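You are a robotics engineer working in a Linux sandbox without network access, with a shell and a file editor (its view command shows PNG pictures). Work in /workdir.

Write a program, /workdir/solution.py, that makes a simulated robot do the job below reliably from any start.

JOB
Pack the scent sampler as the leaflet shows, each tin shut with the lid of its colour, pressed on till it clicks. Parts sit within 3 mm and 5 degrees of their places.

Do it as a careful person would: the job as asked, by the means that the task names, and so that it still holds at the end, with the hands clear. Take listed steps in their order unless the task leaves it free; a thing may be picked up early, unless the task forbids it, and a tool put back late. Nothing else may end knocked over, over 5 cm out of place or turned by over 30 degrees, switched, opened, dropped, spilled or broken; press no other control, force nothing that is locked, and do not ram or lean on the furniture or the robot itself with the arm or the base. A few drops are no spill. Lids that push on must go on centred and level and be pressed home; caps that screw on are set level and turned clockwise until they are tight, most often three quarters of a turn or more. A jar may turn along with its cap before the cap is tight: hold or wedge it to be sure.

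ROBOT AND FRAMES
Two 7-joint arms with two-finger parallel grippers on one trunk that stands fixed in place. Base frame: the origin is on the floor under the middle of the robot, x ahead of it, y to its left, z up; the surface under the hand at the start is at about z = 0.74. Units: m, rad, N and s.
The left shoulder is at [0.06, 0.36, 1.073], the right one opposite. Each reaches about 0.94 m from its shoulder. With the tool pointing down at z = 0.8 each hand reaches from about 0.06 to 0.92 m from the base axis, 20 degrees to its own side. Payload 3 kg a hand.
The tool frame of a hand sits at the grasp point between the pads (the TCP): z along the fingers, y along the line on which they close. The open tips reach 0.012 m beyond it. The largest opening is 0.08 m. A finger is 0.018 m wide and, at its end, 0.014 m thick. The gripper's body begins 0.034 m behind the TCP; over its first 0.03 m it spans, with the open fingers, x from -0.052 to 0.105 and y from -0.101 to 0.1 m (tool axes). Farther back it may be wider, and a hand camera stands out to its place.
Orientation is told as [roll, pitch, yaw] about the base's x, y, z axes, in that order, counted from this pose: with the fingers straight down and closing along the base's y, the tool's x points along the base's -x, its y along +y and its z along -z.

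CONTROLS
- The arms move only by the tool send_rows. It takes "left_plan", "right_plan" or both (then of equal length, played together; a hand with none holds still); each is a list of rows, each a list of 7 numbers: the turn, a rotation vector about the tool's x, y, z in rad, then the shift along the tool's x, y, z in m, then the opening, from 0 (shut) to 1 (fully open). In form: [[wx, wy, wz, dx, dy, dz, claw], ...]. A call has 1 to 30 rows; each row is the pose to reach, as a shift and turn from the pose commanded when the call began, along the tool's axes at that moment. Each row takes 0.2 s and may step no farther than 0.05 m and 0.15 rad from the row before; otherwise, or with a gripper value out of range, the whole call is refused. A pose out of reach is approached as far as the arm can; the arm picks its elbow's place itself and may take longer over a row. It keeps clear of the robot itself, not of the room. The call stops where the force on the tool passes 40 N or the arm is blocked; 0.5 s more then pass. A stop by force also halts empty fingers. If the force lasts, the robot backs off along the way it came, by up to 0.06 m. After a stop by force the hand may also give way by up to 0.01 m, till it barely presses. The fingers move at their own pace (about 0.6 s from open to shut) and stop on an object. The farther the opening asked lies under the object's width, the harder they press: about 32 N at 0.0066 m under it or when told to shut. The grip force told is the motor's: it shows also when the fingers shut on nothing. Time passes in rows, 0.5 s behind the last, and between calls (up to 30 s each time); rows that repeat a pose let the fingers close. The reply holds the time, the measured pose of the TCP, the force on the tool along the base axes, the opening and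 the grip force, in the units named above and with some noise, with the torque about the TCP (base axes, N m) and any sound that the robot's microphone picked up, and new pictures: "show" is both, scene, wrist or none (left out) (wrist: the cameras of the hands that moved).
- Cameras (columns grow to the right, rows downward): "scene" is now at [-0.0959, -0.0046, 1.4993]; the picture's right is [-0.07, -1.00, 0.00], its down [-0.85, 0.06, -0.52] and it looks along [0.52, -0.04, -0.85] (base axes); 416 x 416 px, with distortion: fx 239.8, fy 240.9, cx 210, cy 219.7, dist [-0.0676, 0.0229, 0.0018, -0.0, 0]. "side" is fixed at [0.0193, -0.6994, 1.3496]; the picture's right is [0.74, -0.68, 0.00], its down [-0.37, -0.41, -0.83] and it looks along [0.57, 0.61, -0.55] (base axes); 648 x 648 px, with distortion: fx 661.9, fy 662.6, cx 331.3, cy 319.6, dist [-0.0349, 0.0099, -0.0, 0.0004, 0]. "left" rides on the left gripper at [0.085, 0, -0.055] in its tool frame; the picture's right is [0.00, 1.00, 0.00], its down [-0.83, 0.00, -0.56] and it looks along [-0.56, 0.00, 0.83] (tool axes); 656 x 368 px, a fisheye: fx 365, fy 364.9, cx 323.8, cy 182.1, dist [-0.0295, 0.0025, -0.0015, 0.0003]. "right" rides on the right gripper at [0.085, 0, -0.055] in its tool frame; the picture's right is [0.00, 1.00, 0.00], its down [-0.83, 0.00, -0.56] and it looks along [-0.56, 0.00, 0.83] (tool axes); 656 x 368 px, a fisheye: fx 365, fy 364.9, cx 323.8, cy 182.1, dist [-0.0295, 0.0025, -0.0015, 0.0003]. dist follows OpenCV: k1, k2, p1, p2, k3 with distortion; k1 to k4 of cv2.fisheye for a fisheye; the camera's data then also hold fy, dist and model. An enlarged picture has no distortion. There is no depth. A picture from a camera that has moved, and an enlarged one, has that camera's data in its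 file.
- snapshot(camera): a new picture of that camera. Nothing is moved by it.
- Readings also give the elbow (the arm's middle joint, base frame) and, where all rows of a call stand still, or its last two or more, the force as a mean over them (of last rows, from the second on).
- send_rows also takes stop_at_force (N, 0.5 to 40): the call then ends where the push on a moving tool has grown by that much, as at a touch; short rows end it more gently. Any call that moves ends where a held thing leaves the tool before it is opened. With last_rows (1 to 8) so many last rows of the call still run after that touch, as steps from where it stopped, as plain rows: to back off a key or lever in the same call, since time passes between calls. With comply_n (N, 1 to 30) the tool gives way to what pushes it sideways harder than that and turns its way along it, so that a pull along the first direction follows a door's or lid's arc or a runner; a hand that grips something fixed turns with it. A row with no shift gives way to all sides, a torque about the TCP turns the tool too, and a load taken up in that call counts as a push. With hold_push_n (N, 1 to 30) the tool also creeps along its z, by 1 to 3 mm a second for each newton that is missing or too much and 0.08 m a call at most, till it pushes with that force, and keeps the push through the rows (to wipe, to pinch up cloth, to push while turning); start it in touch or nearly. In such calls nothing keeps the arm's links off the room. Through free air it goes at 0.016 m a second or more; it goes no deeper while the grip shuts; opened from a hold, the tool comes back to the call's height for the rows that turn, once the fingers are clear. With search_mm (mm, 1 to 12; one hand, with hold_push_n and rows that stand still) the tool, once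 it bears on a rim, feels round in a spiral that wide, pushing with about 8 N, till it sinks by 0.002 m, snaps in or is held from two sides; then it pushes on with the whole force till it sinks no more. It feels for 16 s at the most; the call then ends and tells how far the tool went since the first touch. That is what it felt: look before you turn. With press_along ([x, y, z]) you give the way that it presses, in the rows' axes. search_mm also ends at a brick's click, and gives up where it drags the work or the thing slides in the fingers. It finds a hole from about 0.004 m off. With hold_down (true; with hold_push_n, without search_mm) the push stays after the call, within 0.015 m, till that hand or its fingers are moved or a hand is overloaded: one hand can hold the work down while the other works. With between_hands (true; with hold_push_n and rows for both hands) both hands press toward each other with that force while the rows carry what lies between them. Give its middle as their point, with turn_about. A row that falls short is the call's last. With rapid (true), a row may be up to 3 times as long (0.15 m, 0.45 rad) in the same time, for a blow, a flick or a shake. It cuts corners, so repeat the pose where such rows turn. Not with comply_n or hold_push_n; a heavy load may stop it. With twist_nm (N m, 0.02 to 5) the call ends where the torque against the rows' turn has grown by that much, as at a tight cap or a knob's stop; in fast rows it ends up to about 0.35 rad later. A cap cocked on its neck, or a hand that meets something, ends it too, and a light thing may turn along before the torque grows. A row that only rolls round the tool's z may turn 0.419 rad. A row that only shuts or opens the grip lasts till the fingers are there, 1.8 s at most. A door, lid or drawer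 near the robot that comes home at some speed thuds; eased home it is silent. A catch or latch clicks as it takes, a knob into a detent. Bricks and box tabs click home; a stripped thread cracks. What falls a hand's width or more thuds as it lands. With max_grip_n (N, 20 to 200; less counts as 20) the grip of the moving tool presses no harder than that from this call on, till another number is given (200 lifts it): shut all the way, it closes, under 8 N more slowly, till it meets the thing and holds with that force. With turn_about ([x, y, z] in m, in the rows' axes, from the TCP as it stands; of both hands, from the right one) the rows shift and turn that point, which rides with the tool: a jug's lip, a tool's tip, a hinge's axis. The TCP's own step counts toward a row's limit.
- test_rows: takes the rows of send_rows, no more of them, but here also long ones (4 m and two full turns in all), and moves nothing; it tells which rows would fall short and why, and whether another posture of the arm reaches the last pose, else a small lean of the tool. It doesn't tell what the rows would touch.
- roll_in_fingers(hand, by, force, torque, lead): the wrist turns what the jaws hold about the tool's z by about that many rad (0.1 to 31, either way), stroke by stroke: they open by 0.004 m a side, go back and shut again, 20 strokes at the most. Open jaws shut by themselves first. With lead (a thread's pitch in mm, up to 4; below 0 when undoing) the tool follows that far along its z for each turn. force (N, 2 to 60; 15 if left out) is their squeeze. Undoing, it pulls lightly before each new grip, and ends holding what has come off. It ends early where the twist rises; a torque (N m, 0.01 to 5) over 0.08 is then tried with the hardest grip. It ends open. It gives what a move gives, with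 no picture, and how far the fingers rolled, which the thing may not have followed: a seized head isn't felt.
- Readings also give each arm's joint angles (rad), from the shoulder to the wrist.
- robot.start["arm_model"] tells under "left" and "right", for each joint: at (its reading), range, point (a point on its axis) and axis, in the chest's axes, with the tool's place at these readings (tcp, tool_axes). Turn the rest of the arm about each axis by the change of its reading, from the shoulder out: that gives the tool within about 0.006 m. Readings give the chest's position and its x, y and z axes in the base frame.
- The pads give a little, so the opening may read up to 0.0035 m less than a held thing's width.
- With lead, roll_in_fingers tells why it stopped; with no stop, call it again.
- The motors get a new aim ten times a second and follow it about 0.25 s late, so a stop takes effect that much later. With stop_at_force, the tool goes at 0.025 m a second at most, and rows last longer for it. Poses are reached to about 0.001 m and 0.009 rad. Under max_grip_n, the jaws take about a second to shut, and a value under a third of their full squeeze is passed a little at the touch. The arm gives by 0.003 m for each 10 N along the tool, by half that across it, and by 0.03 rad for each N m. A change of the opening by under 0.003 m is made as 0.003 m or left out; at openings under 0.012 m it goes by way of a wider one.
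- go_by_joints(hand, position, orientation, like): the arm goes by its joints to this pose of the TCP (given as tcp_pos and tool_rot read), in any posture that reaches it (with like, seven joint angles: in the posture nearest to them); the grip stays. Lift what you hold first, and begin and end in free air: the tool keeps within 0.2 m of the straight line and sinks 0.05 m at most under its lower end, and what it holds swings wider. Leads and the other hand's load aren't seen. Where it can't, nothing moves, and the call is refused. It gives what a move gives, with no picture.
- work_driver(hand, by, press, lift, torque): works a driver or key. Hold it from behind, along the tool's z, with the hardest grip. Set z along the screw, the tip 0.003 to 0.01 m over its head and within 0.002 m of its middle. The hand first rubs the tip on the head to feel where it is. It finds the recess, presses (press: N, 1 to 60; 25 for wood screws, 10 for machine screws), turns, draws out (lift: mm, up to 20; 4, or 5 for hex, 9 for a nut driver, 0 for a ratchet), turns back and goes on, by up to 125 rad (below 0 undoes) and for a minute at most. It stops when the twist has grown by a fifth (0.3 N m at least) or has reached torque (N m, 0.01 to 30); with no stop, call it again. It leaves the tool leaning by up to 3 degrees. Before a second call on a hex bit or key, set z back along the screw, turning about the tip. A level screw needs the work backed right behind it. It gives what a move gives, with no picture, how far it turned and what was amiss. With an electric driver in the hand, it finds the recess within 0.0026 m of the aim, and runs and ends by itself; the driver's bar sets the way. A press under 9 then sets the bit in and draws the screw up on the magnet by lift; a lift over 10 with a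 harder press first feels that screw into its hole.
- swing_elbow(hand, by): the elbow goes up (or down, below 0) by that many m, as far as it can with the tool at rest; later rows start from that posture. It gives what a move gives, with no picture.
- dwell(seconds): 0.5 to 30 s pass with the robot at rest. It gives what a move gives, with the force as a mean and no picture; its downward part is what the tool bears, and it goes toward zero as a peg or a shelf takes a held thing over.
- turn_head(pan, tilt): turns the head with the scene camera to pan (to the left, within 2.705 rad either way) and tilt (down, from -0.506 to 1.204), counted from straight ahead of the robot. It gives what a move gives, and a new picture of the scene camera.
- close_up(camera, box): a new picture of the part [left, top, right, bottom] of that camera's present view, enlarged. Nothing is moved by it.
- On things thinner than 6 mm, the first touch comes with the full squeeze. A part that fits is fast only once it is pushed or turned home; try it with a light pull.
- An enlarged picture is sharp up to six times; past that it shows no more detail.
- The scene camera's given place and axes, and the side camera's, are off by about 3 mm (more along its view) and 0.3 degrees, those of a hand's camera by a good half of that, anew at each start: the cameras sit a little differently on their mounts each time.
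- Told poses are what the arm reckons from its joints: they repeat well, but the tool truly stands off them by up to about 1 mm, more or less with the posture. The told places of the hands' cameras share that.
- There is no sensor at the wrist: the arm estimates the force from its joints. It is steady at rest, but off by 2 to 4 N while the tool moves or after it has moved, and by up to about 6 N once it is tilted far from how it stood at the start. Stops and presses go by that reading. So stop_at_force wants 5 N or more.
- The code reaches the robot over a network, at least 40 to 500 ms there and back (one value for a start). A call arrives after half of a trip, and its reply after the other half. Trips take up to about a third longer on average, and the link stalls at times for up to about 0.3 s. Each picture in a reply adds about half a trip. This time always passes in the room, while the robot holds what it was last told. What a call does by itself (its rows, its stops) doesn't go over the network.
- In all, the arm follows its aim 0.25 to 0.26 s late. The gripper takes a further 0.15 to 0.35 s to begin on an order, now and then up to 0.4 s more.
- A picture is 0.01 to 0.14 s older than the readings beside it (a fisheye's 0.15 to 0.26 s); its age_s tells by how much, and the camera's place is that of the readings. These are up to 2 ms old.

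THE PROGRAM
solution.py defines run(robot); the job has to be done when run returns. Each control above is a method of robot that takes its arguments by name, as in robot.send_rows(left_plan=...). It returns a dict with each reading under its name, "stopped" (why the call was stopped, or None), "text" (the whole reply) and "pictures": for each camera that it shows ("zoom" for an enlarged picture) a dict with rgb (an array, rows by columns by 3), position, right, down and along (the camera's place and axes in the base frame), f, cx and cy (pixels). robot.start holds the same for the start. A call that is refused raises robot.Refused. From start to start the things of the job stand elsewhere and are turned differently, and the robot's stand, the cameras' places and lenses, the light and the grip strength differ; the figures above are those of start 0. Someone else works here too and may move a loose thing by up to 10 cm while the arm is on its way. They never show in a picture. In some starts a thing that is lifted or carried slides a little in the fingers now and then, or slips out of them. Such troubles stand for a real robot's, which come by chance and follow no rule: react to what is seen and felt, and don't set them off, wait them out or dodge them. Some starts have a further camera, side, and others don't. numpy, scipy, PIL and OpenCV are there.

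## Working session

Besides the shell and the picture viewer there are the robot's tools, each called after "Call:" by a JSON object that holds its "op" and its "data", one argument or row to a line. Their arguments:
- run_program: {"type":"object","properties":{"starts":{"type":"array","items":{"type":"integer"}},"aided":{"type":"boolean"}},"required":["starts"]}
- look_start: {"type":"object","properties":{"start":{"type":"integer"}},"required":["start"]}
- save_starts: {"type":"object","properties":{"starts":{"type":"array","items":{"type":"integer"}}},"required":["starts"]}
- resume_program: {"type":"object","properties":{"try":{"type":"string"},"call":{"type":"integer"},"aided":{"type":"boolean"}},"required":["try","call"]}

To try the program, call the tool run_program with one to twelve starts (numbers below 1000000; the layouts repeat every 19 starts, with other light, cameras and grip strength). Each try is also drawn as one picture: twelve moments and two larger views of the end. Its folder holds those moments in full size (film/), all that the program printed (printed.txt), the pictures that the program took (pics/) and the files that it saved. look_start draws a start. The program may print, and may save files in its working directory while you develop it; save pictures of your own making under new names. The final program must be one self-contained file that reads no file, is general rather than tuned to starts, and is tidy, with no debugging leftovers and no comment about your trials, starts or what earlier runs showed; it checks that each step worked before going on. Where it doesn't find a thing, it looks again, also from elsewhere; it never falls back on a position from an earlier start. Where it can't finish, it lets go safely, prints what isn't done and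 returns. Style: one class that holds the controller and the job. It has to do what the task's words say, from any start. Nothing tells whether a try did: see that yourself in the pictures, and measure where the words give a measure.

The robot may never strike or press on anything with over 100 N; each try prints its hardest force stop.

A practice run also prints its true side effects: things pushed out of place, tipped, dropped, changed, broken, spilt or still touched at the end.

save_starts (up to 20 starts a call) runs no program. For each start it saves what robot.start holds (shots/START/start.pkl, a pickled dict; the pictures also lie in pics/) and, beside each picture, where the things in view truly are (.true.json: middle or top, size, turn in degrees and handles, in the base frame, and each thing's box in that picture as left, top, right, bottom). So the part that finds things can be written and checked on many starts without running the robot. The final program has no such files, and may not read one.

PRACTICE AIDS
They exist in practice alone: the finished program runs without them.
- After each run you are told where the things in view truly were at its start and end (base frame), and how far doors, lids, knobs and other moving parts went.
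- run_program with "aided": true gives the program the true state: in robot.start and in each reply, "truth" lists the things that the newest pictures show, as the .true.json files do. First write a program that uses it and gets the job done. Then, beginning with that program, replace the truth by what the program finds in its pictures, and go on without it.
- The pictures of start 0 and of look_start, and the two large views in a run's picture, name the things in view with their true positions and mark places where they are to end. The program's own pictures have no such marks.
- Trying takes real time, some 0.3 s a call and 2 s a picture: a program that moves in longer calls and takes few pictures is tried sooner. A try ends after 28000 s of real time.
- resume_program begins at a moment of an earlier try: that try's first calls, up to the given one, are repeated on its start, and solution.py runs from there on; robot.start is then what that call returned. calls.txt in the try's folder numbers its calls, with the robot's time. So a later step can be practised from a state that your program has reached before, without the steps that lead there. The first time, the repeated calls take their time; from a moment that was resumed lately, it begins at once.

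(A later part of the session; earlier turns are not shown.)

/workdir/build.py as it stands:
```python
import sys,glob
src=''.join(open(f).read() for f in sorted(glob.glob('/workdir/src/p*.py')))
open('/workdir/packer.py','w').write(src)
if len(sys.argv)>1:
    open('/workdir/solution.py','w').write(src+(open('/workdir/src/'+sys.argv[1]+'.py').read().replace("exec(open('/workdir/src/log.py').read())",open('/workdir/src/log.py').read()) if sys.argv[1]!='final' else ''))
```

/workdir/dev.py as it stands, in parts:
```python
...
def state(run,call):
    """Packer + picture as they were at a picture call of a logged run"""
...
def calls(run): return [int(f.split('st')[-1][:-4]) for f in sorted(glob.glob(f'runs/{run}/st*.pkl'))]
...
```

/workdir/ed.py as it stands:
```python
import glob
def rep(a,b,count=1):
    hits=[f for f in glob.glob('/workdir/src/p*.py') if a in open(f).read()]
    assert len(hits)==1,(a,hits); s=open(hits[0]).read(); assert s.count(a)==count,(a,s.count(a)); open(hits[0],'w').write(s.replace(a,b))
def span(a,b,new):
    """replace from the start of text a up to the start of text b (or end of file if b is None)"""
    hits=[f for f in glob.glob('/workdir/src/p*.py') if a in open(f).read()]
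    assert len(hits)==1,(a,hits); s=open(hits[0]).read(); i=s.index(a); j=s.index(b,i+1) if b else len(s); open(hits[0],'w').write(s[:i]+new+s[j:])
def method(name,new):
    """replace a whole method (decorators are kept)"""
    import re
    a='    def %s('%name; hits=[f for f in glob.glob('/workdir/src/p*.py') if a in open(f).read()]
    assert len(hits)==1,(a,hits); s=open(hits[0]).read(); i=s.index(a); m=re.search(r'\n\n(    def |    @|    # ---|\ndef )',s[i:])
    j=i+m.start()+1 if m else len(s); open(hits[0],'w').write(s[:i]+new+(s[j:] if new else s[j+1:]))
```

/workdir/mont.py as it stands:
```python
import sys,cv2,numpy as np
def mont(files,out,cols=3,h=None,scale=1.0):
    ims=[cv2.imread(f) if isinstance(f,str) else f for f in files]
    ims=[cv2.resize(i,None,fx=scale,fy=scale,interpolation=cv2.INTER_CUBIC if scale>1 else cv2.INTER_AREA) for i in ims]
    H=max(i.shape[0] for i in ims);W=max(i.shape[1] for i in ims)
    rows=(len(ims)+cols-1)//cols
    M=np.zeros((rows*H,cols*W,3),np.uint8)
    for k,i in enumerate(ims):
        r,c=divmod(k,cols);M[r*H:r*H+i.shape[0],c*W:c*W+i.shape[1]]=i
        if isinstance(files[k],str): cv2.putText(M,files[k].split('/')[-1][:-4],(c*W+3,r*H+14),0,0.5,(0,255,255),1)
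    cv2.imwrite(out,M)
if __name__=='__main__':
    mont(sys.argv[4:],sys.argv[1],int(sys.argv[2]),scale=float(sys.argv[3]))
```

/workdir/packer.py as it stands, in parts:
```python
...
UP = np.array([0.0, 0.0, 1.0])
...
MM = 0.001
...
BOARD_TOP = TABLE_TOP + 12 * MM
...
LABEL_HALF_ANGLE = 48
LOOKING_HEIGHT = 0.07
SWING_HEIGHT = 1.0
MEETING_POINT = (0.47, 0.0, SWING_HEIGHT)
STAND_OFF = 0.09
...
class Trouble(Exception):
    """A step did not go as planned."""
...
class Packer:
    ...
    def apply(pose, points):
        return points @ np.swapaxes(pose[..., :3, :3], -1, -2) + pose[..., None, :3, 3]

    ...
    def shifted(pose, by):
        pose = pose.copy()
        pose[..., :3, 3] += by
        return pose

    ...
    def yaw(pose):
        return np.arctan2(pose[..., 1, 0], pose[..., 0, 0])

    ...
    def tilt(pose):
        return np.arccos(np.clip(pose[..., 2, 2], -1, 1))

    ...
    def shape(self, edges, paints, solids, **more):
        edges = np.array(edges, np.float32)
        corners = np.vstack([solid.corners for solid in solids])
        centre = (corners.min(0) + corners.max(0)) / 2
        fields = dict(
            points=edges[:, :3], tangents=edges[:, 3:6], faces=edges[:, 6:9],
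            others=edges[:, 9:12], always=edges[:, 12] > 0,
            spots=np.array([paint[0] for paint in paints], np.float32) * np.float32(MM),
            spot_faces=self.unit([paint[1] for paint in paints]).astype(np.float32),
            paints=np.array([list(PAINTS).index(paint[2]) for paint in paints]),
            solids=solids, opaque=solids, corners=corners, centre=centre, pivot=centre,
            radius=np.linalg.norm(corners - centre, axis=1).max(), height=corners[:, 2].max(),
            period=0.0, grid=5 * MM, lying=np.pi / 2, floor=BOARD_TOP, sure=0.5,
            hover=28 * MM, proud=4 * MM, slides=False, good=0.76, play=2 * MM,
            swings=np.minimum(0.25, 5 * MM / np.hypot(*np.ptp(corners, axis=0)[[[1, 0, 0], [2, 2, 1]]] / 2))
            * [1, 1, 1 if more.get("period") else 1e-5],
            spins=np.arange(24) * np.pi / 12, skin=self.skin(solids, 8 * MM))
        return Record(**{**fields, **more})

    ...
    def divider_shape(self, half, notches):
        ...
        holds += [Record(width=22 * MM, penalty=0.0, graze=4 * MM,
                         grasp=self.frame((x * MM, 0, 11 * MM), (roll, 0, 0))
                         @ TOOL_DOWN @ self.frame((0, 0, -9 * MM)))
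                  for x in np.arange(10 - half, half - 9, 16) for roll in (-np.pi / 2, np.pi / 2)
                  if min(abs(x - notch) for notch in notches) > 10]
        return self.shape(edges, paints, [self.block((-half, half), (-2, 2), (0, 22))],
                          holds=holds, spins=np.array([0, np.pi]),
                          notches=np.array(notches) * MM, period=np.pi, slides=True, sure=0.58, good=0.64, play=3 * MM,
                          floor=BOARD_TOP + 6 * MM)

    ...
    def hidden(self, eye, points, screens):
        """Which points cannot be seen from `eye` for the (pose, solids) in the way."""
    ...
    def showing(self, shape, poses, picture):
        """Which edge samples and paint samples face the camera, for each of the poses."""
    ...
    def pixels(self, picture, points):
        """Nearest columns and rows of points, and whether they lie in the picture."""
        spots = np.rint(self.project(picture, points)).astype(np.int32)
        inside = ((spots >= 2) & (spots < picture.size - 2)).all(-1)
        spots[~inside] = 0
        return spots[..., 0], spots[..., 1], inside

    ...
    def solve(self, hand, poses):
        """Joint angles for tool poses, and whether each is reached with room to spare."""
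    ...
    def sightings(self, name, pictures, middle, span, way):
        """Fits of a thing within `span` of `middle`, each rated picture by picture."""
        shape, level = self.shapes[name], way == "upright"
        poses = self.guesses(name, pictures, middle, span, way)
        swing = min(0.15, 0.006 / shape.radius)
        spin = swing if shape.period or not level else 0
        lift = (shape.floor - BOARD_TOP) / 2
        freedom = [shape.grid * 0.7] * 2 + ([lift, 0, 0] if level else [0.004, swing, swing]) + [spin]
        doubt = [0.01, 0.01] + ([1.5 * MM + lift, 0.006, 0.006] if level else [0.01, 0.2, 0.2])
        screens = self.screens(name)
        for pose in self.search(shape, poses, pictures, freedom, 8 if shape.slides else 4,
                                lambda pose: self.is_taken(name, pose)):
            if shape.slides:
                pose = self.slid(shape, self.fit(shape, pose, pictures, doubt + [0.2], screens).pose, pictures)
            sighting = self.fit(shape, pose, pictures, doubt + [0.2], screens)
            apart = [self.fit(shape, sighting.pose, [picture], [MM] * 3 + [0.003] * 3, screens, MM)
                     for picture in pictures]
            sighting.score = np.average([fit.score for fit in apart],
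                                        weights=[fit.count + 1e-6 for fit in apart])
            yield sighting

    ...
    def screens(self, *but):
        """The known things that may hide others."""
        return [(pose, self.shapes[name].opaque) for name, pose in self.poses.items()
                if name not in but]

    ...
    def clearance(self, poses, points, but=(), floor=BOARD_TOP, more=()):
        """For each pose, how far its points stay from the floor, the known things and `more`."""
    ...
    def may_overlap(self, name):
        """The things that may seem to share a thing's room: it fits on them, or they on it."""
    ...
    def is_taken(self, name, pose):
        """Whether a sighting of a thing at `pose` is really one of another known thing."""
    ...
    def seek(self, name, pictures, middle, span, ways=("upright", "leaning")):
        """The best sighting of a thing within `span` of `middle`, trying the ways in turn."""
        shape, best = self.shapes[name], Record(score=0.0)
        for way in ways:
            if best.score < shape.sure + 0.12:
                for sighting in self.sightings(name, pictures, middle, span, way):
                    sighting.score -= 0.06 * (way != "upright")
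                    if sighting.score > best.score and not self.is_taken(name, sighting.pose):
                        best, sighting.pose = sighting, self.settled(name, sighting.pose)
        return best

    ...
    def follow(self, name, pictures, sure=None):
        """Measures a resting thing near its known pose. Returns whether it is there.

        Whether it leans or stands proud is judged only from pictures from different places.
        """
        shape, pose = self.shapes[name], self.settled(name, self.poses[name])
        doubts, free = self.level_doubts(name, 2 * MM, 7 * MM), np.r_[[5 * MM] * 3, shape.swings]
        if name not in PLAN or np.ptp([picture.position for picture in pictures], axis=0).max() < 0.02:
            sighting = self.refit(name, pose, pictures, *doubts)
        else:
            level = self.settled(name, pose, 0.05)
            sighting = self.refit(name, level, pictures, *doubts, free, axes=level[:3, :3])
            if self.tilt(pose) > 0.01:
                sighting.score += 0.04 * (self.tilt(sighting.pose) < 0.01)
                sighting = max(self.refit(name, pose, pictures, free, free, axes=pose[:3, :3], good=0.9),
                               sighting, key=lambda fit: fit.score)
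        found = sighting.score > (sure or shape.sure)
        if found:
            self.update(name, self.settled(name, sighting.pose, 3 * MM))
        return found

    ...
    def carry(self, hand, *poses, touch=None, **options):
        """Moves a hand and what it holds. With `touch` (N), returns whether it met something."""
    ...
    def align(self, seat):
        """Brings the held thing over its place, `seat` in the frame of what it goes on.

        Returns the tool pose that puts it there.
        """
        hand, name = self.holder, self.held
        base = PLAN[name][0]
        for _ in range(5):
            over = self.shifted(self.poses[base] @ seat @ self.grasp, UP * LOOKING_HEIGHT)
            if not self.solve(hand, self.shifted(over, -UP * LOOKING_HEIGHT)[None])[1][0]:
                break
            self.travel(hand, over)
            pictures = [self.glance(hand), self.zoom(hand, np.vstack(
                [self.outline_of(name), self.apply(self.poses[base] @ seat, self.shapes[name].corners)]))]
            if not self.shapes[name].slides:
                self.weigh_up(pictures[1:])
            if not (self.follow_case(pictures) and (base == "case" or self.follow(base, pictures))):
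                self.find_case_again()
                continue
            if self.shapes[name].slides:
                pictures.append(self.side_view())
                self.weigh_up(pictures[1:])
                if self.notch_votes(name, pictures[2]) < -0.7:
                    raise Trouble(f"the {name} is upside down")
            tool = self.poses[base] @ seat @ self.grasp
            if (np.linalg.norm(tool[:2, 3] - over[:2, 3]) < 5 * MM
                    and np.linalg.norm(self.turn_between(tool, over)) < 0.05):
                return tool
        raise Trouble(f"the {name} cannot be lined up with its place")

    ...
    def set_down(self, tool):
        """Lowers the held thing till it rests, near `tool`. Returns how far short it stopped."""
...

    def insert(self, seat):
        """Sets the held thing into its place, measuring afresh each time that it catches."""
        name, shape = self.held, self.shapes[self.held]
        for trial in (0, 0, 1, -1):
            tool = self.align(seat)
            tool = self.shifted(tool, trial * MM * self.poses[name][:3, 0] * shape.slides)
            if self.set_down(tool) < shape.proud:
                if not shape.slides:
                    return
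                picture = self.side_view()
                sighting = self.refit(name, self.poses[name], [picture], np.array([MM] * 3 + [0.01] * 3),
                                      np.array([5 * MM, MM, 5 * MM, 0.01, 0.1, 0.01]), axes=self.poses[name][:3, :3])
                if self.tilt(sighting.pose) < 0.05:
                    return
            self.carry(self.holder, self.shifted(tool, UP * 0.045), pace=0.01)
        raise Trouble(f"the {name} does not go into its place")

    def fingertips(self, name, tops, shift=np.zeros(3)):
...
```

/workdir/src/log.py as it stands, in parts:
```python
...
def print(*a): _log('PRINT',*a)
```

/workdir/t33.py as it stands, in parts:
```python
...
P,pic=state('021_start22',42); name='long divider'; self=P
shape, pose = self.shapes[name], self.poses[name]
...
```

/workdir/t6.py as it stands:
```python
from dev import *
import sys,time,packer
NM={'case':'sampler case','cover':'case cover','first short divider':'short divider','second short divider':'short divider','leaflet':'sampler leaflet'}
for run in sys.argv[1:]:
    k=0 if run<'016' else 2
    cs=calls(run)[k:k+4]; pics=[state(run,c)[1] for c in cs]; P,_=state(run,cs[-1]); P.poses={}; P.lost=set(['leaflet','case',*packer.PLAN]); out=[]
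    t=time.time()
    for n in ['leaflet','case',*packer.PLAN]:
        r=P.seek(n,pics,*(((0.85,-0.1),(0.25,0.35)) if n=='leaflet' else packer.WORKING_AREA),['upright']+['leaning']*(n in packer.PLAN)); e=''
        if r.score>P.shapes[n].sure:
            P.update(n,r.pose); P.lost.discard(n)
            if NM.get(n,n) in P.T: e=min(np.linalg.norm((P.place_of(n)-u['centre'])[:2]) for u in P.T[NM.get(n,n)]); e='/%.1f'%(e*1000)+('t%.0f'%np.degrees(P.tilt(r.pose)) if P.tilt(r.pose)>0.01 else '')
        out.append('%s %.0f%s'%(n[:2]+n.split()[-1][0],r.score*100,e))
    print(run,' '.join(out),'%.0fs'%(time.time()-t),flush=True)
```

Call:
{"op": "run_program", "data": {
  "starts": [19,21,22,25],
  "aided": true
}}

```text
start 19: the program ran to its end; ended at 568 s after 258 calls; force stops 0; side effects: none; picture: runs/023_start19/film.png
truly, at the start (base frame, m): sampler case middle [0.565, -0.092, 0.767], turned -90.0 degrees; long divider middle [0.493, -0.362, 0.769], turned -90.0 degrees; short divider middle [0.413, -0.362, 0.769], turned -90.0 degrees; short divider middle [0.453, -0.362, 0.769], turned -90.0 degrees; pink tin middle [0.512, 0.251, 0.77], turned -113.0 degrees; green tin middle [0.538, 0.168, 0.77], turned -90.0 degrees; orange tin middle [0.645, 0.267, 0.77], turned -14.0 degrees; purple tin middle [0.641, 0.181, 0.77], turned 151.0 degrees; match pot middle [0.486, 0.077, 0.772], turned 1.0 degrees; snuffer bell middle [0.603, 0.062, 0.772], turned 163.0 degrees; case cover middle [0.62, -0.312, 0.787], turned 80.0 degrees; pink lid middle [0.39, 0.08, 0.757], turned 139.0 degrees; green lid middle [0.433, 0.258, 0.757], turned -90.0 degrees; orange lid middle [0.433, 0.003, 0.757], turned -90.0 degrees; purple lid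 middle [0.433, 0.173, 0.757], turned -90.0 degrees; divider stand middle [0.453, -0.362, 0.758], turned -90.0 degrees
truly, at the end (base frame, m): sampler case middle [0.566, -0.092, 0.767], turned -90.0 degrees; long divider middle [0.574, -0.092, 0.771], turned -90.0 degrees; short divider middle [0.574, -0.12, 0.771], turned 0.0 degrees; short divider middle [0.574, -0.063, 0.771], turned -180.0 degrees; pink tin middle [0.512, 0.251, 0.77], turned -113.0 degrees; green tin middle [0.538, 0.168, 0.77], turned -90.0 degrees; orange tin middle [0.645, 0.267, 0.77], turned -14.0 degrees; purple tin middle [0.641, 0.181, 0.77], turned 151.0 degrees; match pot middle [0.486, 0.077, 0.772], turned 1.0 degrees; snuffer bell middle [0.603, 0.062, 0.772], turned 163.0 degrees; case cover middle [0.62, -0.312, 0.787], turned 80.0 degrees; pink lid middle [0.39, 0.08, 0.757], turned 139.0 degrees; green lid middle [0.433, 0.258, 0.757], turned -90.0 degrees; orange lid middle [0.433, 0.003, 0.757], turned -90.0 degrees; purple lid middle [0.433, 0.173, 0.757], turned -90.0 degrees; divider stand middle [0.454, -0.362, 0.758], turned -90.0 degrees

start 21: the program ran to its end; ended at 453 s after 186 calls; force stops 0; side effects: none; picture: runs/023_start21/film.png
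truly, at the start (base frame, m): sampler case middle [0.665, -0.092, 0.767], turned -90.0 degrees; long divider middle [0.593, -0.362, 0.769], turned -90.0 degrees; short divider middle [0.513, -0.362, 0.769], turned -90.0 degrees; short divider middle [0.553, -0.362, 0.769], turned -90.0 degrees; pink tin middle [0.792, 0.184, 0.77], turned -45.0 degrees; green tin middle [0.668, 0.145, 0.77], turned 16.0 degrees; orange tin middle [0.713, 0.273, 0.77], turned 140.0 degrees; purple tin middle [0.81, 0.271, 0.766], turned -117.0 degrees; match pot middle [0.614, 0.072, 0.772], turned 167.0 degrees; snuffer bell middle [0.704, 0.066, 0.772], turned -57.0 degrees; case cover middle [0.708, -0.372, 0.787], turned -90.0 degrees; pink lid middle [0.533, 0.088, 0.757], turned -90.0 degrees; green lid middle [0.501, 0.262, 0.757], turned -2.0 degrees; orange lid middle [0.501, 0.005, 0.757], turned 24.0 degrees; purple lid middle [0.533, 0.173, 0.757], turned -90.0 degrees; sampler board middle [0.633, -0.092, 0.746], turned -90.0 degrees
truly, at the end (base frame, m): sampler case middle [0.665, -0.092, 0.767], turned -90.0 degrees; long divider middle [0.673, -0.092, 0.771], turned 90.0 degrees; short divider middle [0.673, -0.063, 0.771], turned 0.0 degrees; short divider middle [0.673, -0.121, 0.771], turned 0.0 degrees; pink tin middle [0.792, 0.184, 0.77], turned -45.0 degrees; green tin middle [0.668, 0.145, 0.77], turned 16.0 degrees; orange tin middle [0.713, 0.273, 0.77], turned 140.0 degrees; purple tin middle [0.81, 0.271, 0.766], turned -117.0 degrees; match pot middle [0.614, 0.072, 0.772], turned 167.0 degrees; snuffer bell middle [0.704, 0.066, 0.772], turned -57.0 degrees; case cover middle [0.708, -0.372, 0.787], turned -90.0 degrees; pink lid middle [0.533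, 0.088, 0.757], turned -90.0 degrees; green lid middle [0.501, 0.262, 0.757], turned -2.0 degrees; orange lid middle [0.501, 0.005, 0.757], turned 24.0 degrees; purple lid middle [0.533, 0.173, 0.757], turned -90.0 degrees; divider stand middle [0.55, -0.362, 0.758], turned -90.0 degrees

start 22: the program ran to its end; ended at 609 s after 280 calls; force stops 0; side effects: none; picture: runs/023_start22/film.png
truly, at the start (base frame, m): sampler case middle [0.602, -0.013, 0.767], turned 80.0 degrees; long divider middle [0.497, -0.257, 0.769], turned -90.0 degrees; short divider middle [0.417, -0.257, 0.769], turned -90.0 degrees; short divider middle [0.457, -0.257, 0.769], turned -90.0 degrees; pink tin middle [0.508, 0.359, 0.77], turned -163.0 degrees; green tin middle [0.539, 0.273, 0.77], turned -90.0 degrees; orange tin middle [0.667, 0.343, 0.77], turned -39.0 degrees; purple tin middle [0.65, 0.251, 0.77], turned 77.0 degrees; match pot middle [0.539, 0.183, 0.772], turned -90.0 degrees; snuffer bell middle [0.617, 0.175, 0.772], turned -123.0 degrees; case cover middle [0.612, -0.266, 0.787], turned -90.0 degrees; pink lid middle [0.434, 0.193, 0.757], turned -90.0 degrees; green lid middle [0.419, 0.357, 0.757], turned -46.0 degrees; orange lid middle [0.435, 0.108, 0.757], turned -90.0 degrees; purple lid middle [0.434, 0.278, 0.757], turned -90.0 degrees; sampler leaflet middle [0.854, -0.009, 0.873], turned -87.0 degrees
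truly, at the end (base frame, m): sampler case middle [0.604, -0.012, 0.767], turned 80.0 degrees; long divider middle [0.596, -0.011, 0.771], turned -100.0 degrees; short divider middle [0.6, 0.017, 0.771], turned -10.0 degrees; short divider middle [0.59, -0.039, 0.771], turned 170.0 degrees; pink tin middle [0.508, 0.359, 0.77], turned -163.0 degrees; green tin middle [0.539, 0.273, 0.77], turned -90.0 degrees; orange tin middle [0.667, 0.343, 0.77], turned -39.0 degrees; purple tin middle [0.65, 0.251, 0.77], turned 77.0 degrees; match pot middle [0.539, 0.183, 0.772], turned -90.0 degrees; snuffer bell middle [0.617, 0.175, 0.772], turned -123.0 degrees; case cover middle [0.612, -0.266, 0.787], turned -90.0 degrees; pink lid middle [0.434, 0.193, 0.757], turned -90.0 degrees; green lid middle [0.419, 0.357, 0.757], turned -46.0 degrees; orange lid middle [0.435, 0.108, 0.757], turned -90.0 degrees; purple lid middle [0.434, 0.278, 0.757], turned -90.0 degrees; divider stand middle [0.461, -0.257, 0.758], turned -89.0 degrees

start 25: the program crashed; ended at 636 s after 275 calls; force stops 0; side effects: none; picture: runs/023_start25/film.png
truly, at the start (base frame, m): sampler case middle [0.746, -0.177, 0.767], turned -89.0 degrees; long divider middle [0.643, -0.462, 0.769], turned -90.0 degrees; short divider middle [0.563, -0.462, 0.769], turned -90.0 degrees; short divider middle [0.603, -0.462, 0.769], turned -90.0 degrees; pink tin middle [0.688, 0.153, 0.77], turned -90.0 degrees; green tin middle [0.688, 0.068, 0.77], turned -90.0 degrees; orange tin middle [0.816, 0.153, 0.77], turned -44.0 degrees; purple tin middle [0.807, 0.05, 0.77], turned 8.0 degrees; match pot middle [0.688, -0.022, 0.772], turned -90.0 degrees; snuffer bell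 middle [0.778, -0.022, 0.772], turned -90.0 degrees; case cover middle [0.758, -0.472, 0.787], turned -90.0 degrees; pink lid middle [0.583, -0.012, 0.757], turned -90.0 degrees; green lid middle [0.583, 0.158, 0.757], turned -90.0 degrees; orange lid middle [0.541, -0.093, 0.757], turned -4.0 degrees; purple lid middle [0.607, 0.069, 0.757], turned -26.0 degrees; sampler board middle [0.683, -0.192, 0.746], turned -90.0 degrees
truly, at the end (base frame, m): sampler case middle [0.746, -0.177, 0.767], turned -90.0 degrees; long divider middle [0.603, -0.114, 0.768], turned 90.0 degrees; short divider middle [0.669, -0.291, 0.754], turned -59.0 degrees; short divider middle [0.603, -0.143, 0.766], turned 179.0 degrees; pink tin middle [0.688, 0.153, 0.77], turned -90.0 degrees; green tin middle [0.688, 0.068, 0.77], turned -90.0 degrees; orange tin middle [0.816, 0.153, 0.77], turned -44.0 degrees; purple tin middle [0.807, 0.05, 0.77], turned 8.0 degrees; match pot middle [0.688, -0.022, 0.772], turned -90.0 degrees; snuffer bell middle [0.778, -0.022, 0.772], turned -90.0 degrees; case cover middle [0.758, -0.472, 0.787], turned -90.0 degrees; pink lid middle [0.583, -0.012, 0.757], turned -90.0 degrees; green lid middle [0.583, 0.158, 0.757], turned -90.0 degrees; orange lid middle [0.541, -0.093, 0.757], turned -4.0 degrees; purple lid middle [0.607, 0.069, 0.757], turned -26.0 degrees; divider stand middle [0.602, -0.462, 0.758], turned -90.0 degrees
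Traceback (most recent call last):
  File "solution.py", line 1991, in run
    Packer(robot).work()
    ~~~~~~~~~~~~~~~~~~^^
  File "solution.py", line 2013, in new
    try: r=old(P,*a,**k)
           ~~~^^^^^^^^^^
  File "solution.py", line 1983, in work
    self.pack()
    ~~~~~~~~~^^
  File "solution.py", line 1979, in pack
    self.install(name)
    ~~~~~~~~~~~~^^^^^^
  File "solution.py", line 2071, in _inst
    if n in ONLY: _i(P,n)
                  ~~^^^^^
  File "solution.py", line 2013, in new
    try: r=old(P,*a,**k)
           ~~~^^^^^^^^^^
  File "solution.py", line 1954, in install
    if self.advance(name):
       ~~~~~~~~~~~~^^^^^^
  File "solution.py", line 2074, in _adv
    if P.setbacks>4: raise KeyError(n)
                     ^^^^^^^^^^^^^^^^^
KeyError: 'second short divider'
```

```bash
cd /workdir; python build.py log; python sm.py '023*'
```

```text
023_start19 | 11 lod R DROP@23 [25 the long divider slipped out] look_round@27 <lo.78 t0/t3> R -1 | 65 fid R DROP@80 [82 the first short divider slipped out] look_round@85 <fi.71 t176/t4> R 20 20 21 20 [133 the first short divider does not go into its place] 4 R 0 | 180 sed R-stage DROP@193 [195 the second short divider slipped out] look_round@198 <se.69 t27/t0> R [212 the second short divider is no longer there] <se.77 t0/t0> R 18 -0 work t 568 cpu 115
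023_start21 | 11 lod R DROP@26 [28 the long divider slipped out] look_round@31 <lo.67 t8/t8> NOT[ 21.7 12.1 271.1] R 0 | 68 fid R DROP@83 [85 the first short divider slipped out] look_round@88 <fi.70 t0/t0> R SHORT@112 0 | 127 sed R DROP@142 [144 the second short divider slipped out] look_round@147 <se.83 t0/t0> R -0 work t 453 cpu 112
023_start22 | 11 lod R-stage DROP@25 [27 the long divider slipped out] look_round@30 <lo.76 t71/t71> L-stage -2 L> -0 | 98 fid R DROP@112 [114 the first short divider slipped out] look_round@117 <fi.82 t0/t0> R -0 -0 21 0 [170 the first short divider does not go into its place] 0 R -0 | 214 sed R-stage DROP@228 [230 the second short divider slipped out] look_round@233 <se.87 t0/t0> L 21 -1 work t 609 cpu 120
023_start25 | 11 lod R DROP@23 [25 the long divider slipped out] look_round@28 <lo.77 t10/t10> R 1 | 65 fid R-stage DROP@81 [83 the first short divider slipped out] look_round@86 <fi.82 t0/t0> R -0 | 124 sed R DROP@138 [140 the second short divider slipped out] look_round@143 <se.75 t20/t0> R 20 [175 the second short divider is upside down] -1 R [198 the fingers met something beside the second short divider] R [211 the fingers met something beside the second short divider] R 22 22 22 22 [263 the second short divider does not go into its place] 6 !!275 ('second short divider')
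```

View /workdir/runs/023_start25/film.png

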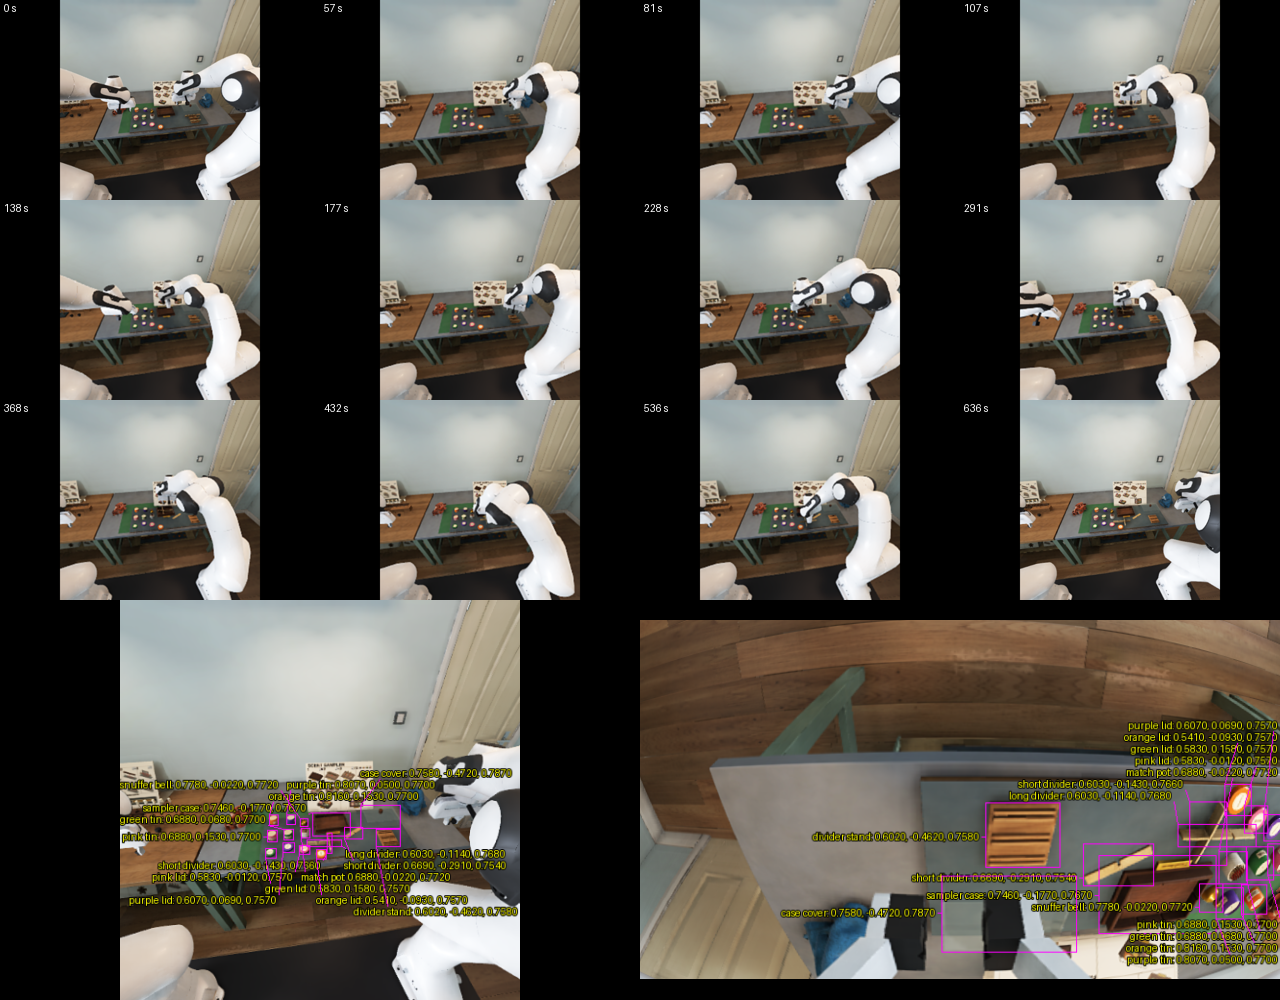

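```bash
cd /workdir && awk '$1>=138 && $1<=235' runs/023_start25/log.txt | grep -v "refit case" | cut -c1-170
```

```text
138  DROP second short divider [ 682.5 -277.8  835.7]
140  PRINT Trying again: the second short divider slipped out
140  let_go 
143  look_round second short divider
149   seek second short divider s0.75 [ 746.4 -188.9  790.3] y94.1 t20.0 |err [ -7.6 -40.9  19.3] y-86 t0
152  seek second short divider s0.49 [ 872.5 -323.6  763. ] y85.8 t0.0 |err [203.5 -32.6   9. ] y-35 t90
156  refit second short divider e0.78 p0.83 n105 [ 753.6 -148.9  770. ] y89.9 t0.1 |err [-0.4 -0.9 -1. ] y90 t0
156  refit second short divider e0.63 p0.87 n181 [ 753.6 -202.4  779.4] y90.6 t14.2 |err [ -0.4 -54.4   8.4] y-89 t0
156  notch_votes 0.0
156  notch_votes 0.0
156  route right final=True cost 1.1 pick [ 753.6 -164.8  780. ] lean 0 yaw -90 drop [ 769.5 -204.4  782. ] lean 0 yaw 0 room 3.7 3.1
158  refit second short divider e0.82 p0.67 n23 [ 752.5 -149.1  769.1] y90.1 t0.0 |err [-1.5 -1.1 -1.9] y-90 t0
160  close_on gap 3.3
168  refit second short divider e0.69 p0.93 n142 [ 751.6 -203.6  842.7] y180.0 t0.1 |err [-1.4  1.4  0.7] y-89 t0
168  notch_votes -0.0
170  set_down short by 19.7 off [ 0.3 -0.5] turn [-0.  -0.2 -0.1]
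175  refit second short divider e0.65 p0.77 n155 [ 731.9 -205.3  842.5] y-179.9 t1.0 |err [-22.1   0.7   0.5] y-90 t0
175  notch_votes -0.7
175  PRINT Trying again: the second short divider is upside down
175  let_go 
180   refit second short divider e0.80 p0.96 n46 [ 598.6 -127.   802.9] y89.6 t0.2 |err [-1.4 25.  -1.1] y90 t1
182   set_down short by -1.4 off [-0.6  0.1] turn [-0.2  0.2 -0.4]
188   swing right [-0.3 -0.5 -0.2  2.6 -0.1  1.1 -0.4] [ 380.2 -549.6 1059.4]
195  refit second short divider e0.51 p0.83 n115 [ 599.6 -130.3  763. ] y89.8 t0.0 |err [-1.4 24.7 -0. ] y90 t0
195  refit second short divider e0.63 p0.57 n99 [598.  -96.4 763.1] y90.1 t0.1 |err [-3.  58.6  0.1] y-90 t0
195  refit second short divider e0.68 p0.99 n166 [ 598.7 -165.   764. ] y89.9 t0.1 |err [ -2.3 -10.    1. ] y90 t0
195  notch_votes 0.5
195  notch_votes 0.8
195  route right final=True cost 1.1 pick [ 598.8 -149.   774. ] lean 0 yaw 90 drop [ 747.6 -205.3  782. ] lean 0 yaw -0 room 10.0 3.1
197  refit second short divider e0.79 p0.97 n62 [ 599.3 -164.7  763.1] y89.9 t0.0 |err [-1.7 -9.7  0.1] y90 t0
198  PRINT Trying again: the fingers met something beside the second short divider
198  let_go 
208  refit second short divider e0.83 p0.99 n109 [ 599.9 -154.9  763.1] y89.8 t0.3 |err [-1.1  0.1  0.1] y90 t0
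208  refit second short divider e0.80 p0.97 n91 [ 599.5 -170.7  763. ] y89.9 t0.0 |err [ -1.5 -15.7   0. ] y90 t0
208  refit second short divider e0.71 p0.98 n207 [ 599.6 -165.1  763.4] y89.8 t0.0 |err [ -1.4 -10.1   0.4] y90 t0
208  notch_votes 0.5
208  notch_votes 0.6
208  route right final=True cost 1.7 pick [ 599.6 -147.5  773.8] lean 12 yaw 90 drop [ 749.2 -205.3  781.8] lean 12 yaw -0 room 8.2 4.3
210  refit second short divider e0.78 p0.97 n65 [ 599.2 -165.6  763. ] y89.9 t0.0 |err [ -1.8 -10.6  -0. ] y90 t0
211  PRINT Trying again: the fingers met something beside the second short divider
211  let_go 
221  refit second short divider e0.82 p0.99 n115 [ 599.7 -154.5  763.6] y89.8 t0.1 |err [-1.3  0.5  0.6] y90 t0
221  refit second short divider e0.80 p0.94 n101 [ 597.2 -152.1  762.5] y90.0 t0.1 |err [-3.8  2.9 -0.5] y-90 t0
221  refit second short divider e0.83 p0.97 n216 [ 598.6 -153.3  763.4] y89.9 t0.1 |err [-2.4  1.7  0.4] y90 t0
221  notch_votes -0.0
221  notch_votes -0.3
221  route right final=True cost 2.6 pick [ 598.5 -169.3  774. ] lean 0 yaw -90 drop [ 747.6 -205.3  782. ] lean 0 yaw -0 room 10.0 3.1
225  refit second short divider e0.92 p0.97 n62 [ 599.3 -154.2  762.9] y89.8 t0.0 |err [-1.7  0.8 -0.1] y90 t0
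227  close_on gap 3.1
235  refit second short divider e0.76 p0.92 n123 [ 731.4 -204.7  840. ] y179.3 t0.2 |err [-0.6  1.3  1. ] y-90 t0
235  notch_votes 1.1
```

```bash
cd /workdir && awk '$1>=80 && $1<=180' runs/023_start19/log.txt | cut -c1-150 | grep -v "notch_votes" | head -50; echo; awk '$1>=117 && $1<=172' runs/023_start22/log.txt | grep -v "refit case" | cut -c1-150
```

```text
 80  DROP first short divider [ 459.2 -288.2  815.5]
 82  PRINT Trying again: the first short divider slipped out
 82  let_go 
 85  look_round first short divider
 90   seek pink lid s0.19 [392.8  63.4 757.2] y0.1 t0.0 |err [  2.8 -16.6   0.2] y-139 t0
 90   seek first short divider s0.71 [ 451.3 -270.9  765. ] y118.7 t176.5 |err [-0.7  0.1 -1. ] y-0 t4
 97  refit first short divider e0.88 p0.82 n119 [ 451.1 -270.8  765.7] y118.7 t176.5 |err [-0.9  0.2 -0.3] y-0 t4
 97  refit first short divider e0.91 p0.80 n131 [ 452.7 -270.7  765.2] y118.8 t176.5 |err [ 0.7  0.3 -0.8] y-0 t4
 97  refit first short divider e0.91 p0.81 n249 [ 451.9 -270.7  765.4] y118.8 t176.5 |err [-0.1  0.3 -0.6] y-0 t4
 97  refit first short divider e0.91 p0.81 n249 [ 451.9 -270.7  765.5] y118.8 t176.6 |err [-0.1  0.3 -0.5] y-0 t4
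 97  route right final=True cost 1.0 pick [ 459.6 -284.1  777.3] lean 3 yaw -61 drop [586.8 -62.6 782. ] lean 0 yaw 0 room 7.2 2.7
 99  refit first short divider e0.95 p0.97 n63 [ 452.4 -270.2  765.7] y118.6 t3.4 |err [ 0.4  0.8 -0.3] y-0 t4
101  close_on gap 3.2
106  refit case e0.71 p0.81 n267 [563.8 -91.7 767.1] y-89.8 t0.0 |err [-1.2  0.3  0.1] y0 t0
109  refit case e0.67 p0.98 n165 [565.7 -91.6 767.6] y-89.8 t0.0 |err [0.7 0.4 0.6] y0 t0
109  refit first short divider e0.85 p0.86 n142 [568.8 -62.4 842.6] y-179.8 t0.4 |err [-3.2  1.6  0.6] y0 t1
111  set_down short by 20.2 off [0.6 0.4] turn [-0.   0.  -0.1]
115  refit case e0.74 p0.81 n262 [563.6 -92.  767.3] y-89.8 t0.0 |err [-1.4 -0.   0.3] y0 t0
116  refit case e0.70 p0.98 n168 [565.1 -91.2 767.7] y-89.8 t0.2 |err [0.1 0.8 0.7] y0 t0
116  refit first short divider e0.86 p0.86 n139 [572.4 -63.4 842.7] y-179.8 t0.0 |err [-2.6  0.6  0.7] y0 t1
118  set_down short by 20.4 off [0.4 0.5] turn [-0.  -0.1 -0. ]
122  refit case e0.73 p0.81 n262 [563.8 -92.1 767.1] y-89.7 t0.0 |err [-1.2 -0.1  0.1] y0 t0
123  refit case e0.69 p0.98 n165 [565.2 -91.5 767.6] y-89.8 t0.2 |err [0.2 0.5 0.6] y0 t0
123  refit first short divider e0.85 p0.86 n139 [571.9 -63.3 842. ] y-179.8 t0.3 |err [-2.1  0.7  1. ] y0 t1
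125  set_down short by 20.9 off [ 0.  -0.6] turn [-0.1  0.1  0.1]
129  refit case e0.72 p0.81 n262 [563.8 -92.1 767.2] y-89.7 t0.0 |err [-1.2 -0.1  0.2] y0 t0
130  refit case e0.66 p0.98 n166 [565.1 -91.5 767.6] y-89.8 t0.0 |err [0.1 0.5 0.6] y0 t0
130  refit first short divider e0.86 p0.86 n139 [571.6 -63.6 842.9] y-179.6 t0.5 |err [-2.4  1.4  0.9] y0 t1
132  set_down short by 20.3 off [-0.1 -0.5] turn [ 0.2  0.  -0.2]
133  PRINT Trying again: the first short divider does not go into its place
133  let_go 
139   refit first short divider e0.83 p0.66 n54 [450.3 -71.6 815.9] y59.8 t0.2 |err [1.3 0.4 1.9] y-0 t3
141   set_down short by 3.6 off [0.5 0. ] turn [ 0.2 -0.1  0.1]
148   swing right [-0.4 -0.5 -0.2  2.6 -0.1  1.1 -0.5] [ 379.7 -550.4 1060.1]
155  refit first short divider e0.94 p0.71 n115 [447.5 -70.  763.1] y60.6 t0.0 |err [-1.5  1.   0.1] y1 t0
155  refit first short divider e0.92 p0.72 n115 [449.5 -72.4 763.4] y60.5 t0.0 |err [ 0.5 -1.4  0.4] y0 t0
155  refit first short divider e0.93 p0.72 n230 [448.5 -71.1 763.1] y60.5 t0.0 |err [-0.5 -0.1  0.1] y1 t0
155  route right final=True cost 1.6 pick [457.2 -55.9 773.8] lean 12 yaw 61 drop [589.2 -63.  781.8] lean 12 yaw 0 room 6.4 3.9
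158  refit first short divider e0.94 p0.97 n65 [447.8 -71.2 762.9] y60.5 t0.0 |err [-1.2 -0.2 -0.1] y0 t0
160  close_on gap 3.2
164  refit case e0.66 p0.88 n333 [563.5 -92.  767.1] y-89.7 t0.0 |err [-1.5 -0.   0.1] y0 t0
167  refit case e0.72 p0.98 n190 [565.  -91.4 767.4] y-89.8 t0.0 |err [-0.   0.6  0.4] y0 t0
167  refit first short divider e0.81 p0.87 n152 [571.5 -62.9 841.8] y0.4 t0.3 |err [-2.5  1.1  0.8] y0 t0
169  set_down short by 0.2 off [-0.4  0.5] turn [ 0.1  0.1 -0.2]
170  refit case e0.73 p0.98 n124 [565.3 -92.2 766.6] y-89.7 t0.2 |err [ 0.3 -0.2 -0.4] y0 t0
170  refit first short divider e0.71 p0.83 n45 [571.5 -62.7 772. ] y-0.1 t0.1 |err [-2.5  0.3  1. ] y-0 t0
180  refit case e0.77 p0.97 n140 [563.4 -92.2 767.3] y-89.8 t0.1 |err [-1.6 -0.2  0.3] y0 t0
180  refit case e0.78 p0.97 n140 [563.3 -92.1 767.6] y-89.8 t0.2 |err [-1.7 -0.1  0.6] y0 t0
180  refit case e0.80 p0.98 n233 [565.2 -90.8 766.7] y-89.8 t0.0 |err [ 0.2  1.2 -0.3] y0 t0
180  refit first short divider e0.86 p0.64 n159 [571.3 -63.7 770.7] y0.3 t0.0 |err [-2.7 -0.7 -0.3] y0 t0

117  look_round first short divider
123   seek first short divider s0.82 [ 520.1 -161.8  763. ] y54.0 t0.0 |err [1.1 0.2 0. ] y-0 t0
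130  refit first short divider e0.94 p0.97 n127 [ 518.9 -162.5  763. ] y53.9 t0.0 |err [-0.1 -0.5 -0. ] y-0 t0
130  refit first short divider e0.93 p0.99 n115 [ 521.3 -162.   763.3] y53.9 t0.0 |err [2.3 0.  0.3] y-0 t0
130  refit first short divider e0.95 p0.98 n242 [ 520.1 -162.2  763.2] y53.9 t0.0 |err [ 1.1 -0.2  0.2] y-0 t0
130  notch_votes 0.5
130  notch_votes 1.1
130  route right final=True cost 3.2 pick [ 510.7 -175.1  774. ] lean 0 yaw 54 drop [575.6 -38.2 782. ] lean 0 yaw -9 room 1.6 3.5
133  refit first short divider e0.94 p0.97 n127 [ 519.4 -162.4  762.9] y53.9 t0.0 |err [ 0.4 -0.4 -0.1] y-0 t0
135  close_on gap 3.0
143  refit first short divider e0.78 p0.84 n111 [590.2 -40.5 841.2] y-9.3 t0.1 |err [-0.8  0.5  0.2] y1 t1
143  notch_votes 0.0
145  set_down short by -0.0 off [0.1 0.4] turn [-0.1  0.   0.1]
146  refit first short divider e0.61 p0.67 n17 [573.7 -37.3 782.6] y-9.3 t3.7 |err [-18.3   2.7  11.6] y1 t1
151  refit first short divider e0.80 p0.84 n111 [590.8 -40.  841.5] y-9.6 t0.1 |err [-0.2  1.   0.5] y0 t1
151  notch_votes 0.0
153  set_down short by -0.1 off [0.4 0.3] turn [-0.1  0.2 -0.1]
154  refit first short divider e0.60 p0.25 n39 [575.2 -36.4 772.5] y-9.2 t3.0 |err [-16.8   3.6   1.5] y1 t1
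159  refit first short divider e0.81 p0.84 n112 [590.  -39.7 841.2] y-9.6 t0.2 |err [-1.   0.3  0.2] y0 t1
159  notch_votes 0.0
161  set_down short by 20.7 off [0.5 0.2] turn [-0.1 -0.3 -0.2]
166  refit first short divider e0.80 p0.84 n111 [590.5 -39.5 840.8] y-9.7 t0.2 |err [-1.5  0.5 -0.2] y0 t1
166  notch_votes 0.0
168  set_down short by 0.5 off [-0.3  0.6] turn [ 0.  -0.3 -0.1]
169  refit first short divider e0.79 p0.63 n35 [580.5 -34.9 786.4] y-9.8 t14.4 |err [-9.5  4.1 14.4] y0 t1
170  PRINT Trying again: the first short divider does not go into its place
170  let_go 
```

```bash
cd /workdir && cat > e19.py <<'E'
from ed import *
method('insert','''    def insert(self, seat):
        """Sets the held thing into its place.

        If it catches, an oblong thing is tried a little to each side, and all is measured afresh.
        """
        name, shape = self.held, self.shapes[self.held]
        for _ in range(3):
            tool = self.align(seat)
            for offset in SIDE_STEPS if shape.period else SIDE_STEPS[:1]:
                short = self.set_down(self.shifted(tool, self.poses[name][:3, :2] @ offset * MM))
                if short < shape.proud:
                    return
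                self.carry(self.holder, self.shifted(self.aims[self.holder], UP * 7 * MM), pace=4 * MM)
                if abs(short - WALL_HEIGHT) > 4 * MM:
                    break
        raise Trouble(f"the {name} does not go into its place")
''')
rep("LOOKING_HEIGHT = 0.07\n","WALL_HEIGHT = 21 * MM\n")
rep("SWING_HEIGHT = 1.0\n","SIDE_STEPS = ((0, 0), (0, 1), (0, -1), (1.6, 0), (-1.6, 0), (1.6, 1), (-1.6, -1), (1.6, -1), (-1.6, 1))\nSWING_HEIGHT = 1.0\n")
rep("hover=28 * MM, proud=4 * MM,","looking=70 * MM, hover=28 * MM, proud=4 * MM,")
rep("floor=BOARD_TOP + 6 * MM)","floor=BOARD_TOP + 6 * MM, looking=45 * MM, proud=3 * MM)")
rep('''            over = self.shifted(self.poses[base] @ seat @ self.grasp, UP * LOOKING_HEIGHT)
            if not self.solve(hand, self.shifted(over, -UP * LOOKING_HEIGHT)[None])[1][0]:
                break
''','''            tool = self.poses[base] @ seat @ self.grasp
            if not self.solve(hand, tool[None])[1][0]:
                break
            over = self.shifted(tool, UP * self.shapes[name].looking)
''')
method('is_taken','''    def is_taken(self, name, pose, pictures):
        """Whether a sighting of a thing at `pose` is really one of another known thing."""
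        shape = self.shapes[name]
        if shape.slides:
            slats = self.screens(name, *(other for other in self.poses if not self.shapes[other].slides))
            spots, shares = self.apply(pose, shape.spots.astype(float)), []
            for picture in pictures:
                shown = self.showing(shape, pose[None], picture)[1][0] & self.pixels(picture, spots)[2]
                shares += list(self.hidden(picture.position, 2 * spots[shown] - picture.position, slats))
            return sum(shares) > 0.45 * len(shares)
        inner = shape.centre + (shape.skin - shape.centre) * 0.6
        return self.clearance(pose[None], inner, self.may_overlap(name), -np.inf)[0] < -1.5 * MM
''')
rep("lambda pose: self.is_taken(name, pose)):","lambda pose: self.is_taken(name, pose, pictures)):")
rep("not self.is_taken(name, sighting.pose):","not self.is_taken(name, sighting.pose, pictures):")
rep("        found = sighting.score > (sure or shape.sure)\n","""        found = sighting.score > (sure or shape.sure) and not (
            shape.slides and self.is_taken(name, sighting.pose, pictures))
""")
E
python e19.py; python build.py; cat > t35.py <<'E'
from dev import *
import packer,time
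from packer import *
run='023_start25'; n='second short divider'; cs=[c for c in calls(run) if 143<c<=149]; print(cs)
pics=[state(run,c)[1] for c in cs]; P,_=state(run,cs[-1]); t=time.time()
for way in('upright','leaning','fallen'):
  for s in P.sightings(n,pics,(0.6825,-0.2778),0.14,way): print(way,'%.2f'%s.score,np.round(P.apply(s.pose,P.shapes[n].centre[None])[0]*1000),np.round(np.degrees([P.yaw(s.pose),P.tilt(s.pose)])),P.is_taken(n,s.pose,pics))
print(time.time()-t)
E
python t35.py & python t6.py 022_start38 017_start24; wait
```

```text
[146, 149]
upright 0.51 [ 681. -213.  765.] [92.  0.] False
upright 0.48 [ 682. -157.  766.] [89.  0.] False
upright 0.50 [ 681. -197.  769.] [92.  0.] False
upright 0.49 [ 682. -162.  770.] [89.  0.] False
upright 0.46 [ 680. -198.  767.] [92.  0.] False
upright 0.48 [ 681. -155.  764.] [89.  0.] False
upright 0.48 [ 680. -192.  766.] [92.  0.] False
leaning 0.42 [ 682. -227.  785.] [93. 10.] False
leaning 0.56 [ 747. -147.  776.] [-177.    9.] False
leaning 0.64 [ 680. -172.  769.] [91. 17.] False
leaning 0.37 [ 658. -423.  784.] [86. 21.] False
leaning 0.45 [ 680. -196.  760.] [90. 20.] False
leaning 0.44 [ 752. -149.  781.] [-174.   25.] False
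leaning 0.42 [ 681. -220.  776.] [92. 11.] False
leaning 0.40 [ 680. -193.  778.] [89. 15.] False
fallen 0.73 [ 668. -289.  756.] [121.  83.] False
fallen 0.72 [ 667. -288.  757.] [-59.  90.] False
fallen 0.72 [ 667. -288.  757.] [-59.  91.] False
fallen 0.73 [ 668. -289.  756.] [121.  83.] False
fallen 0.73 [ 668. -289.  756.] [121.  84.] False
fallen 0.69 [ 597. -421.  759.] [-178.   84.] False
fallen 0.67 [ 600. -429.  752.] [179.  81.] False
fallen 0.49 [ 681. -212.  765.] [ 93. 165.] False
10.124683141708374
022_start38 lel 77 cac 71/2.1 lod 92/3.0 fid 79/4.7 sed 86/3.9t16 put 71/1.9 ort 75/2.5 grt 71/1.0 pit 81/1.3 pul 80/1.7 orl 83/2.9 grl 84/0.9 pil 81/2.6 map 77/2.0 snb 73/2.7 coc 77/1.5 61s
017_start24 lel 75 cac 73/1.8 lod 92/1.5 fid 89/5.4 sed 72/9.0 put 75/1.1 ort 83/1.4 grt 71/1.6 pit 76/2.3t23 pul 79/1.5 orl 77/1.2 grl 86/1.2 pil 85/1.3 map 88/1.7 snb 73/1.4 coc 81/1.4 49s
```

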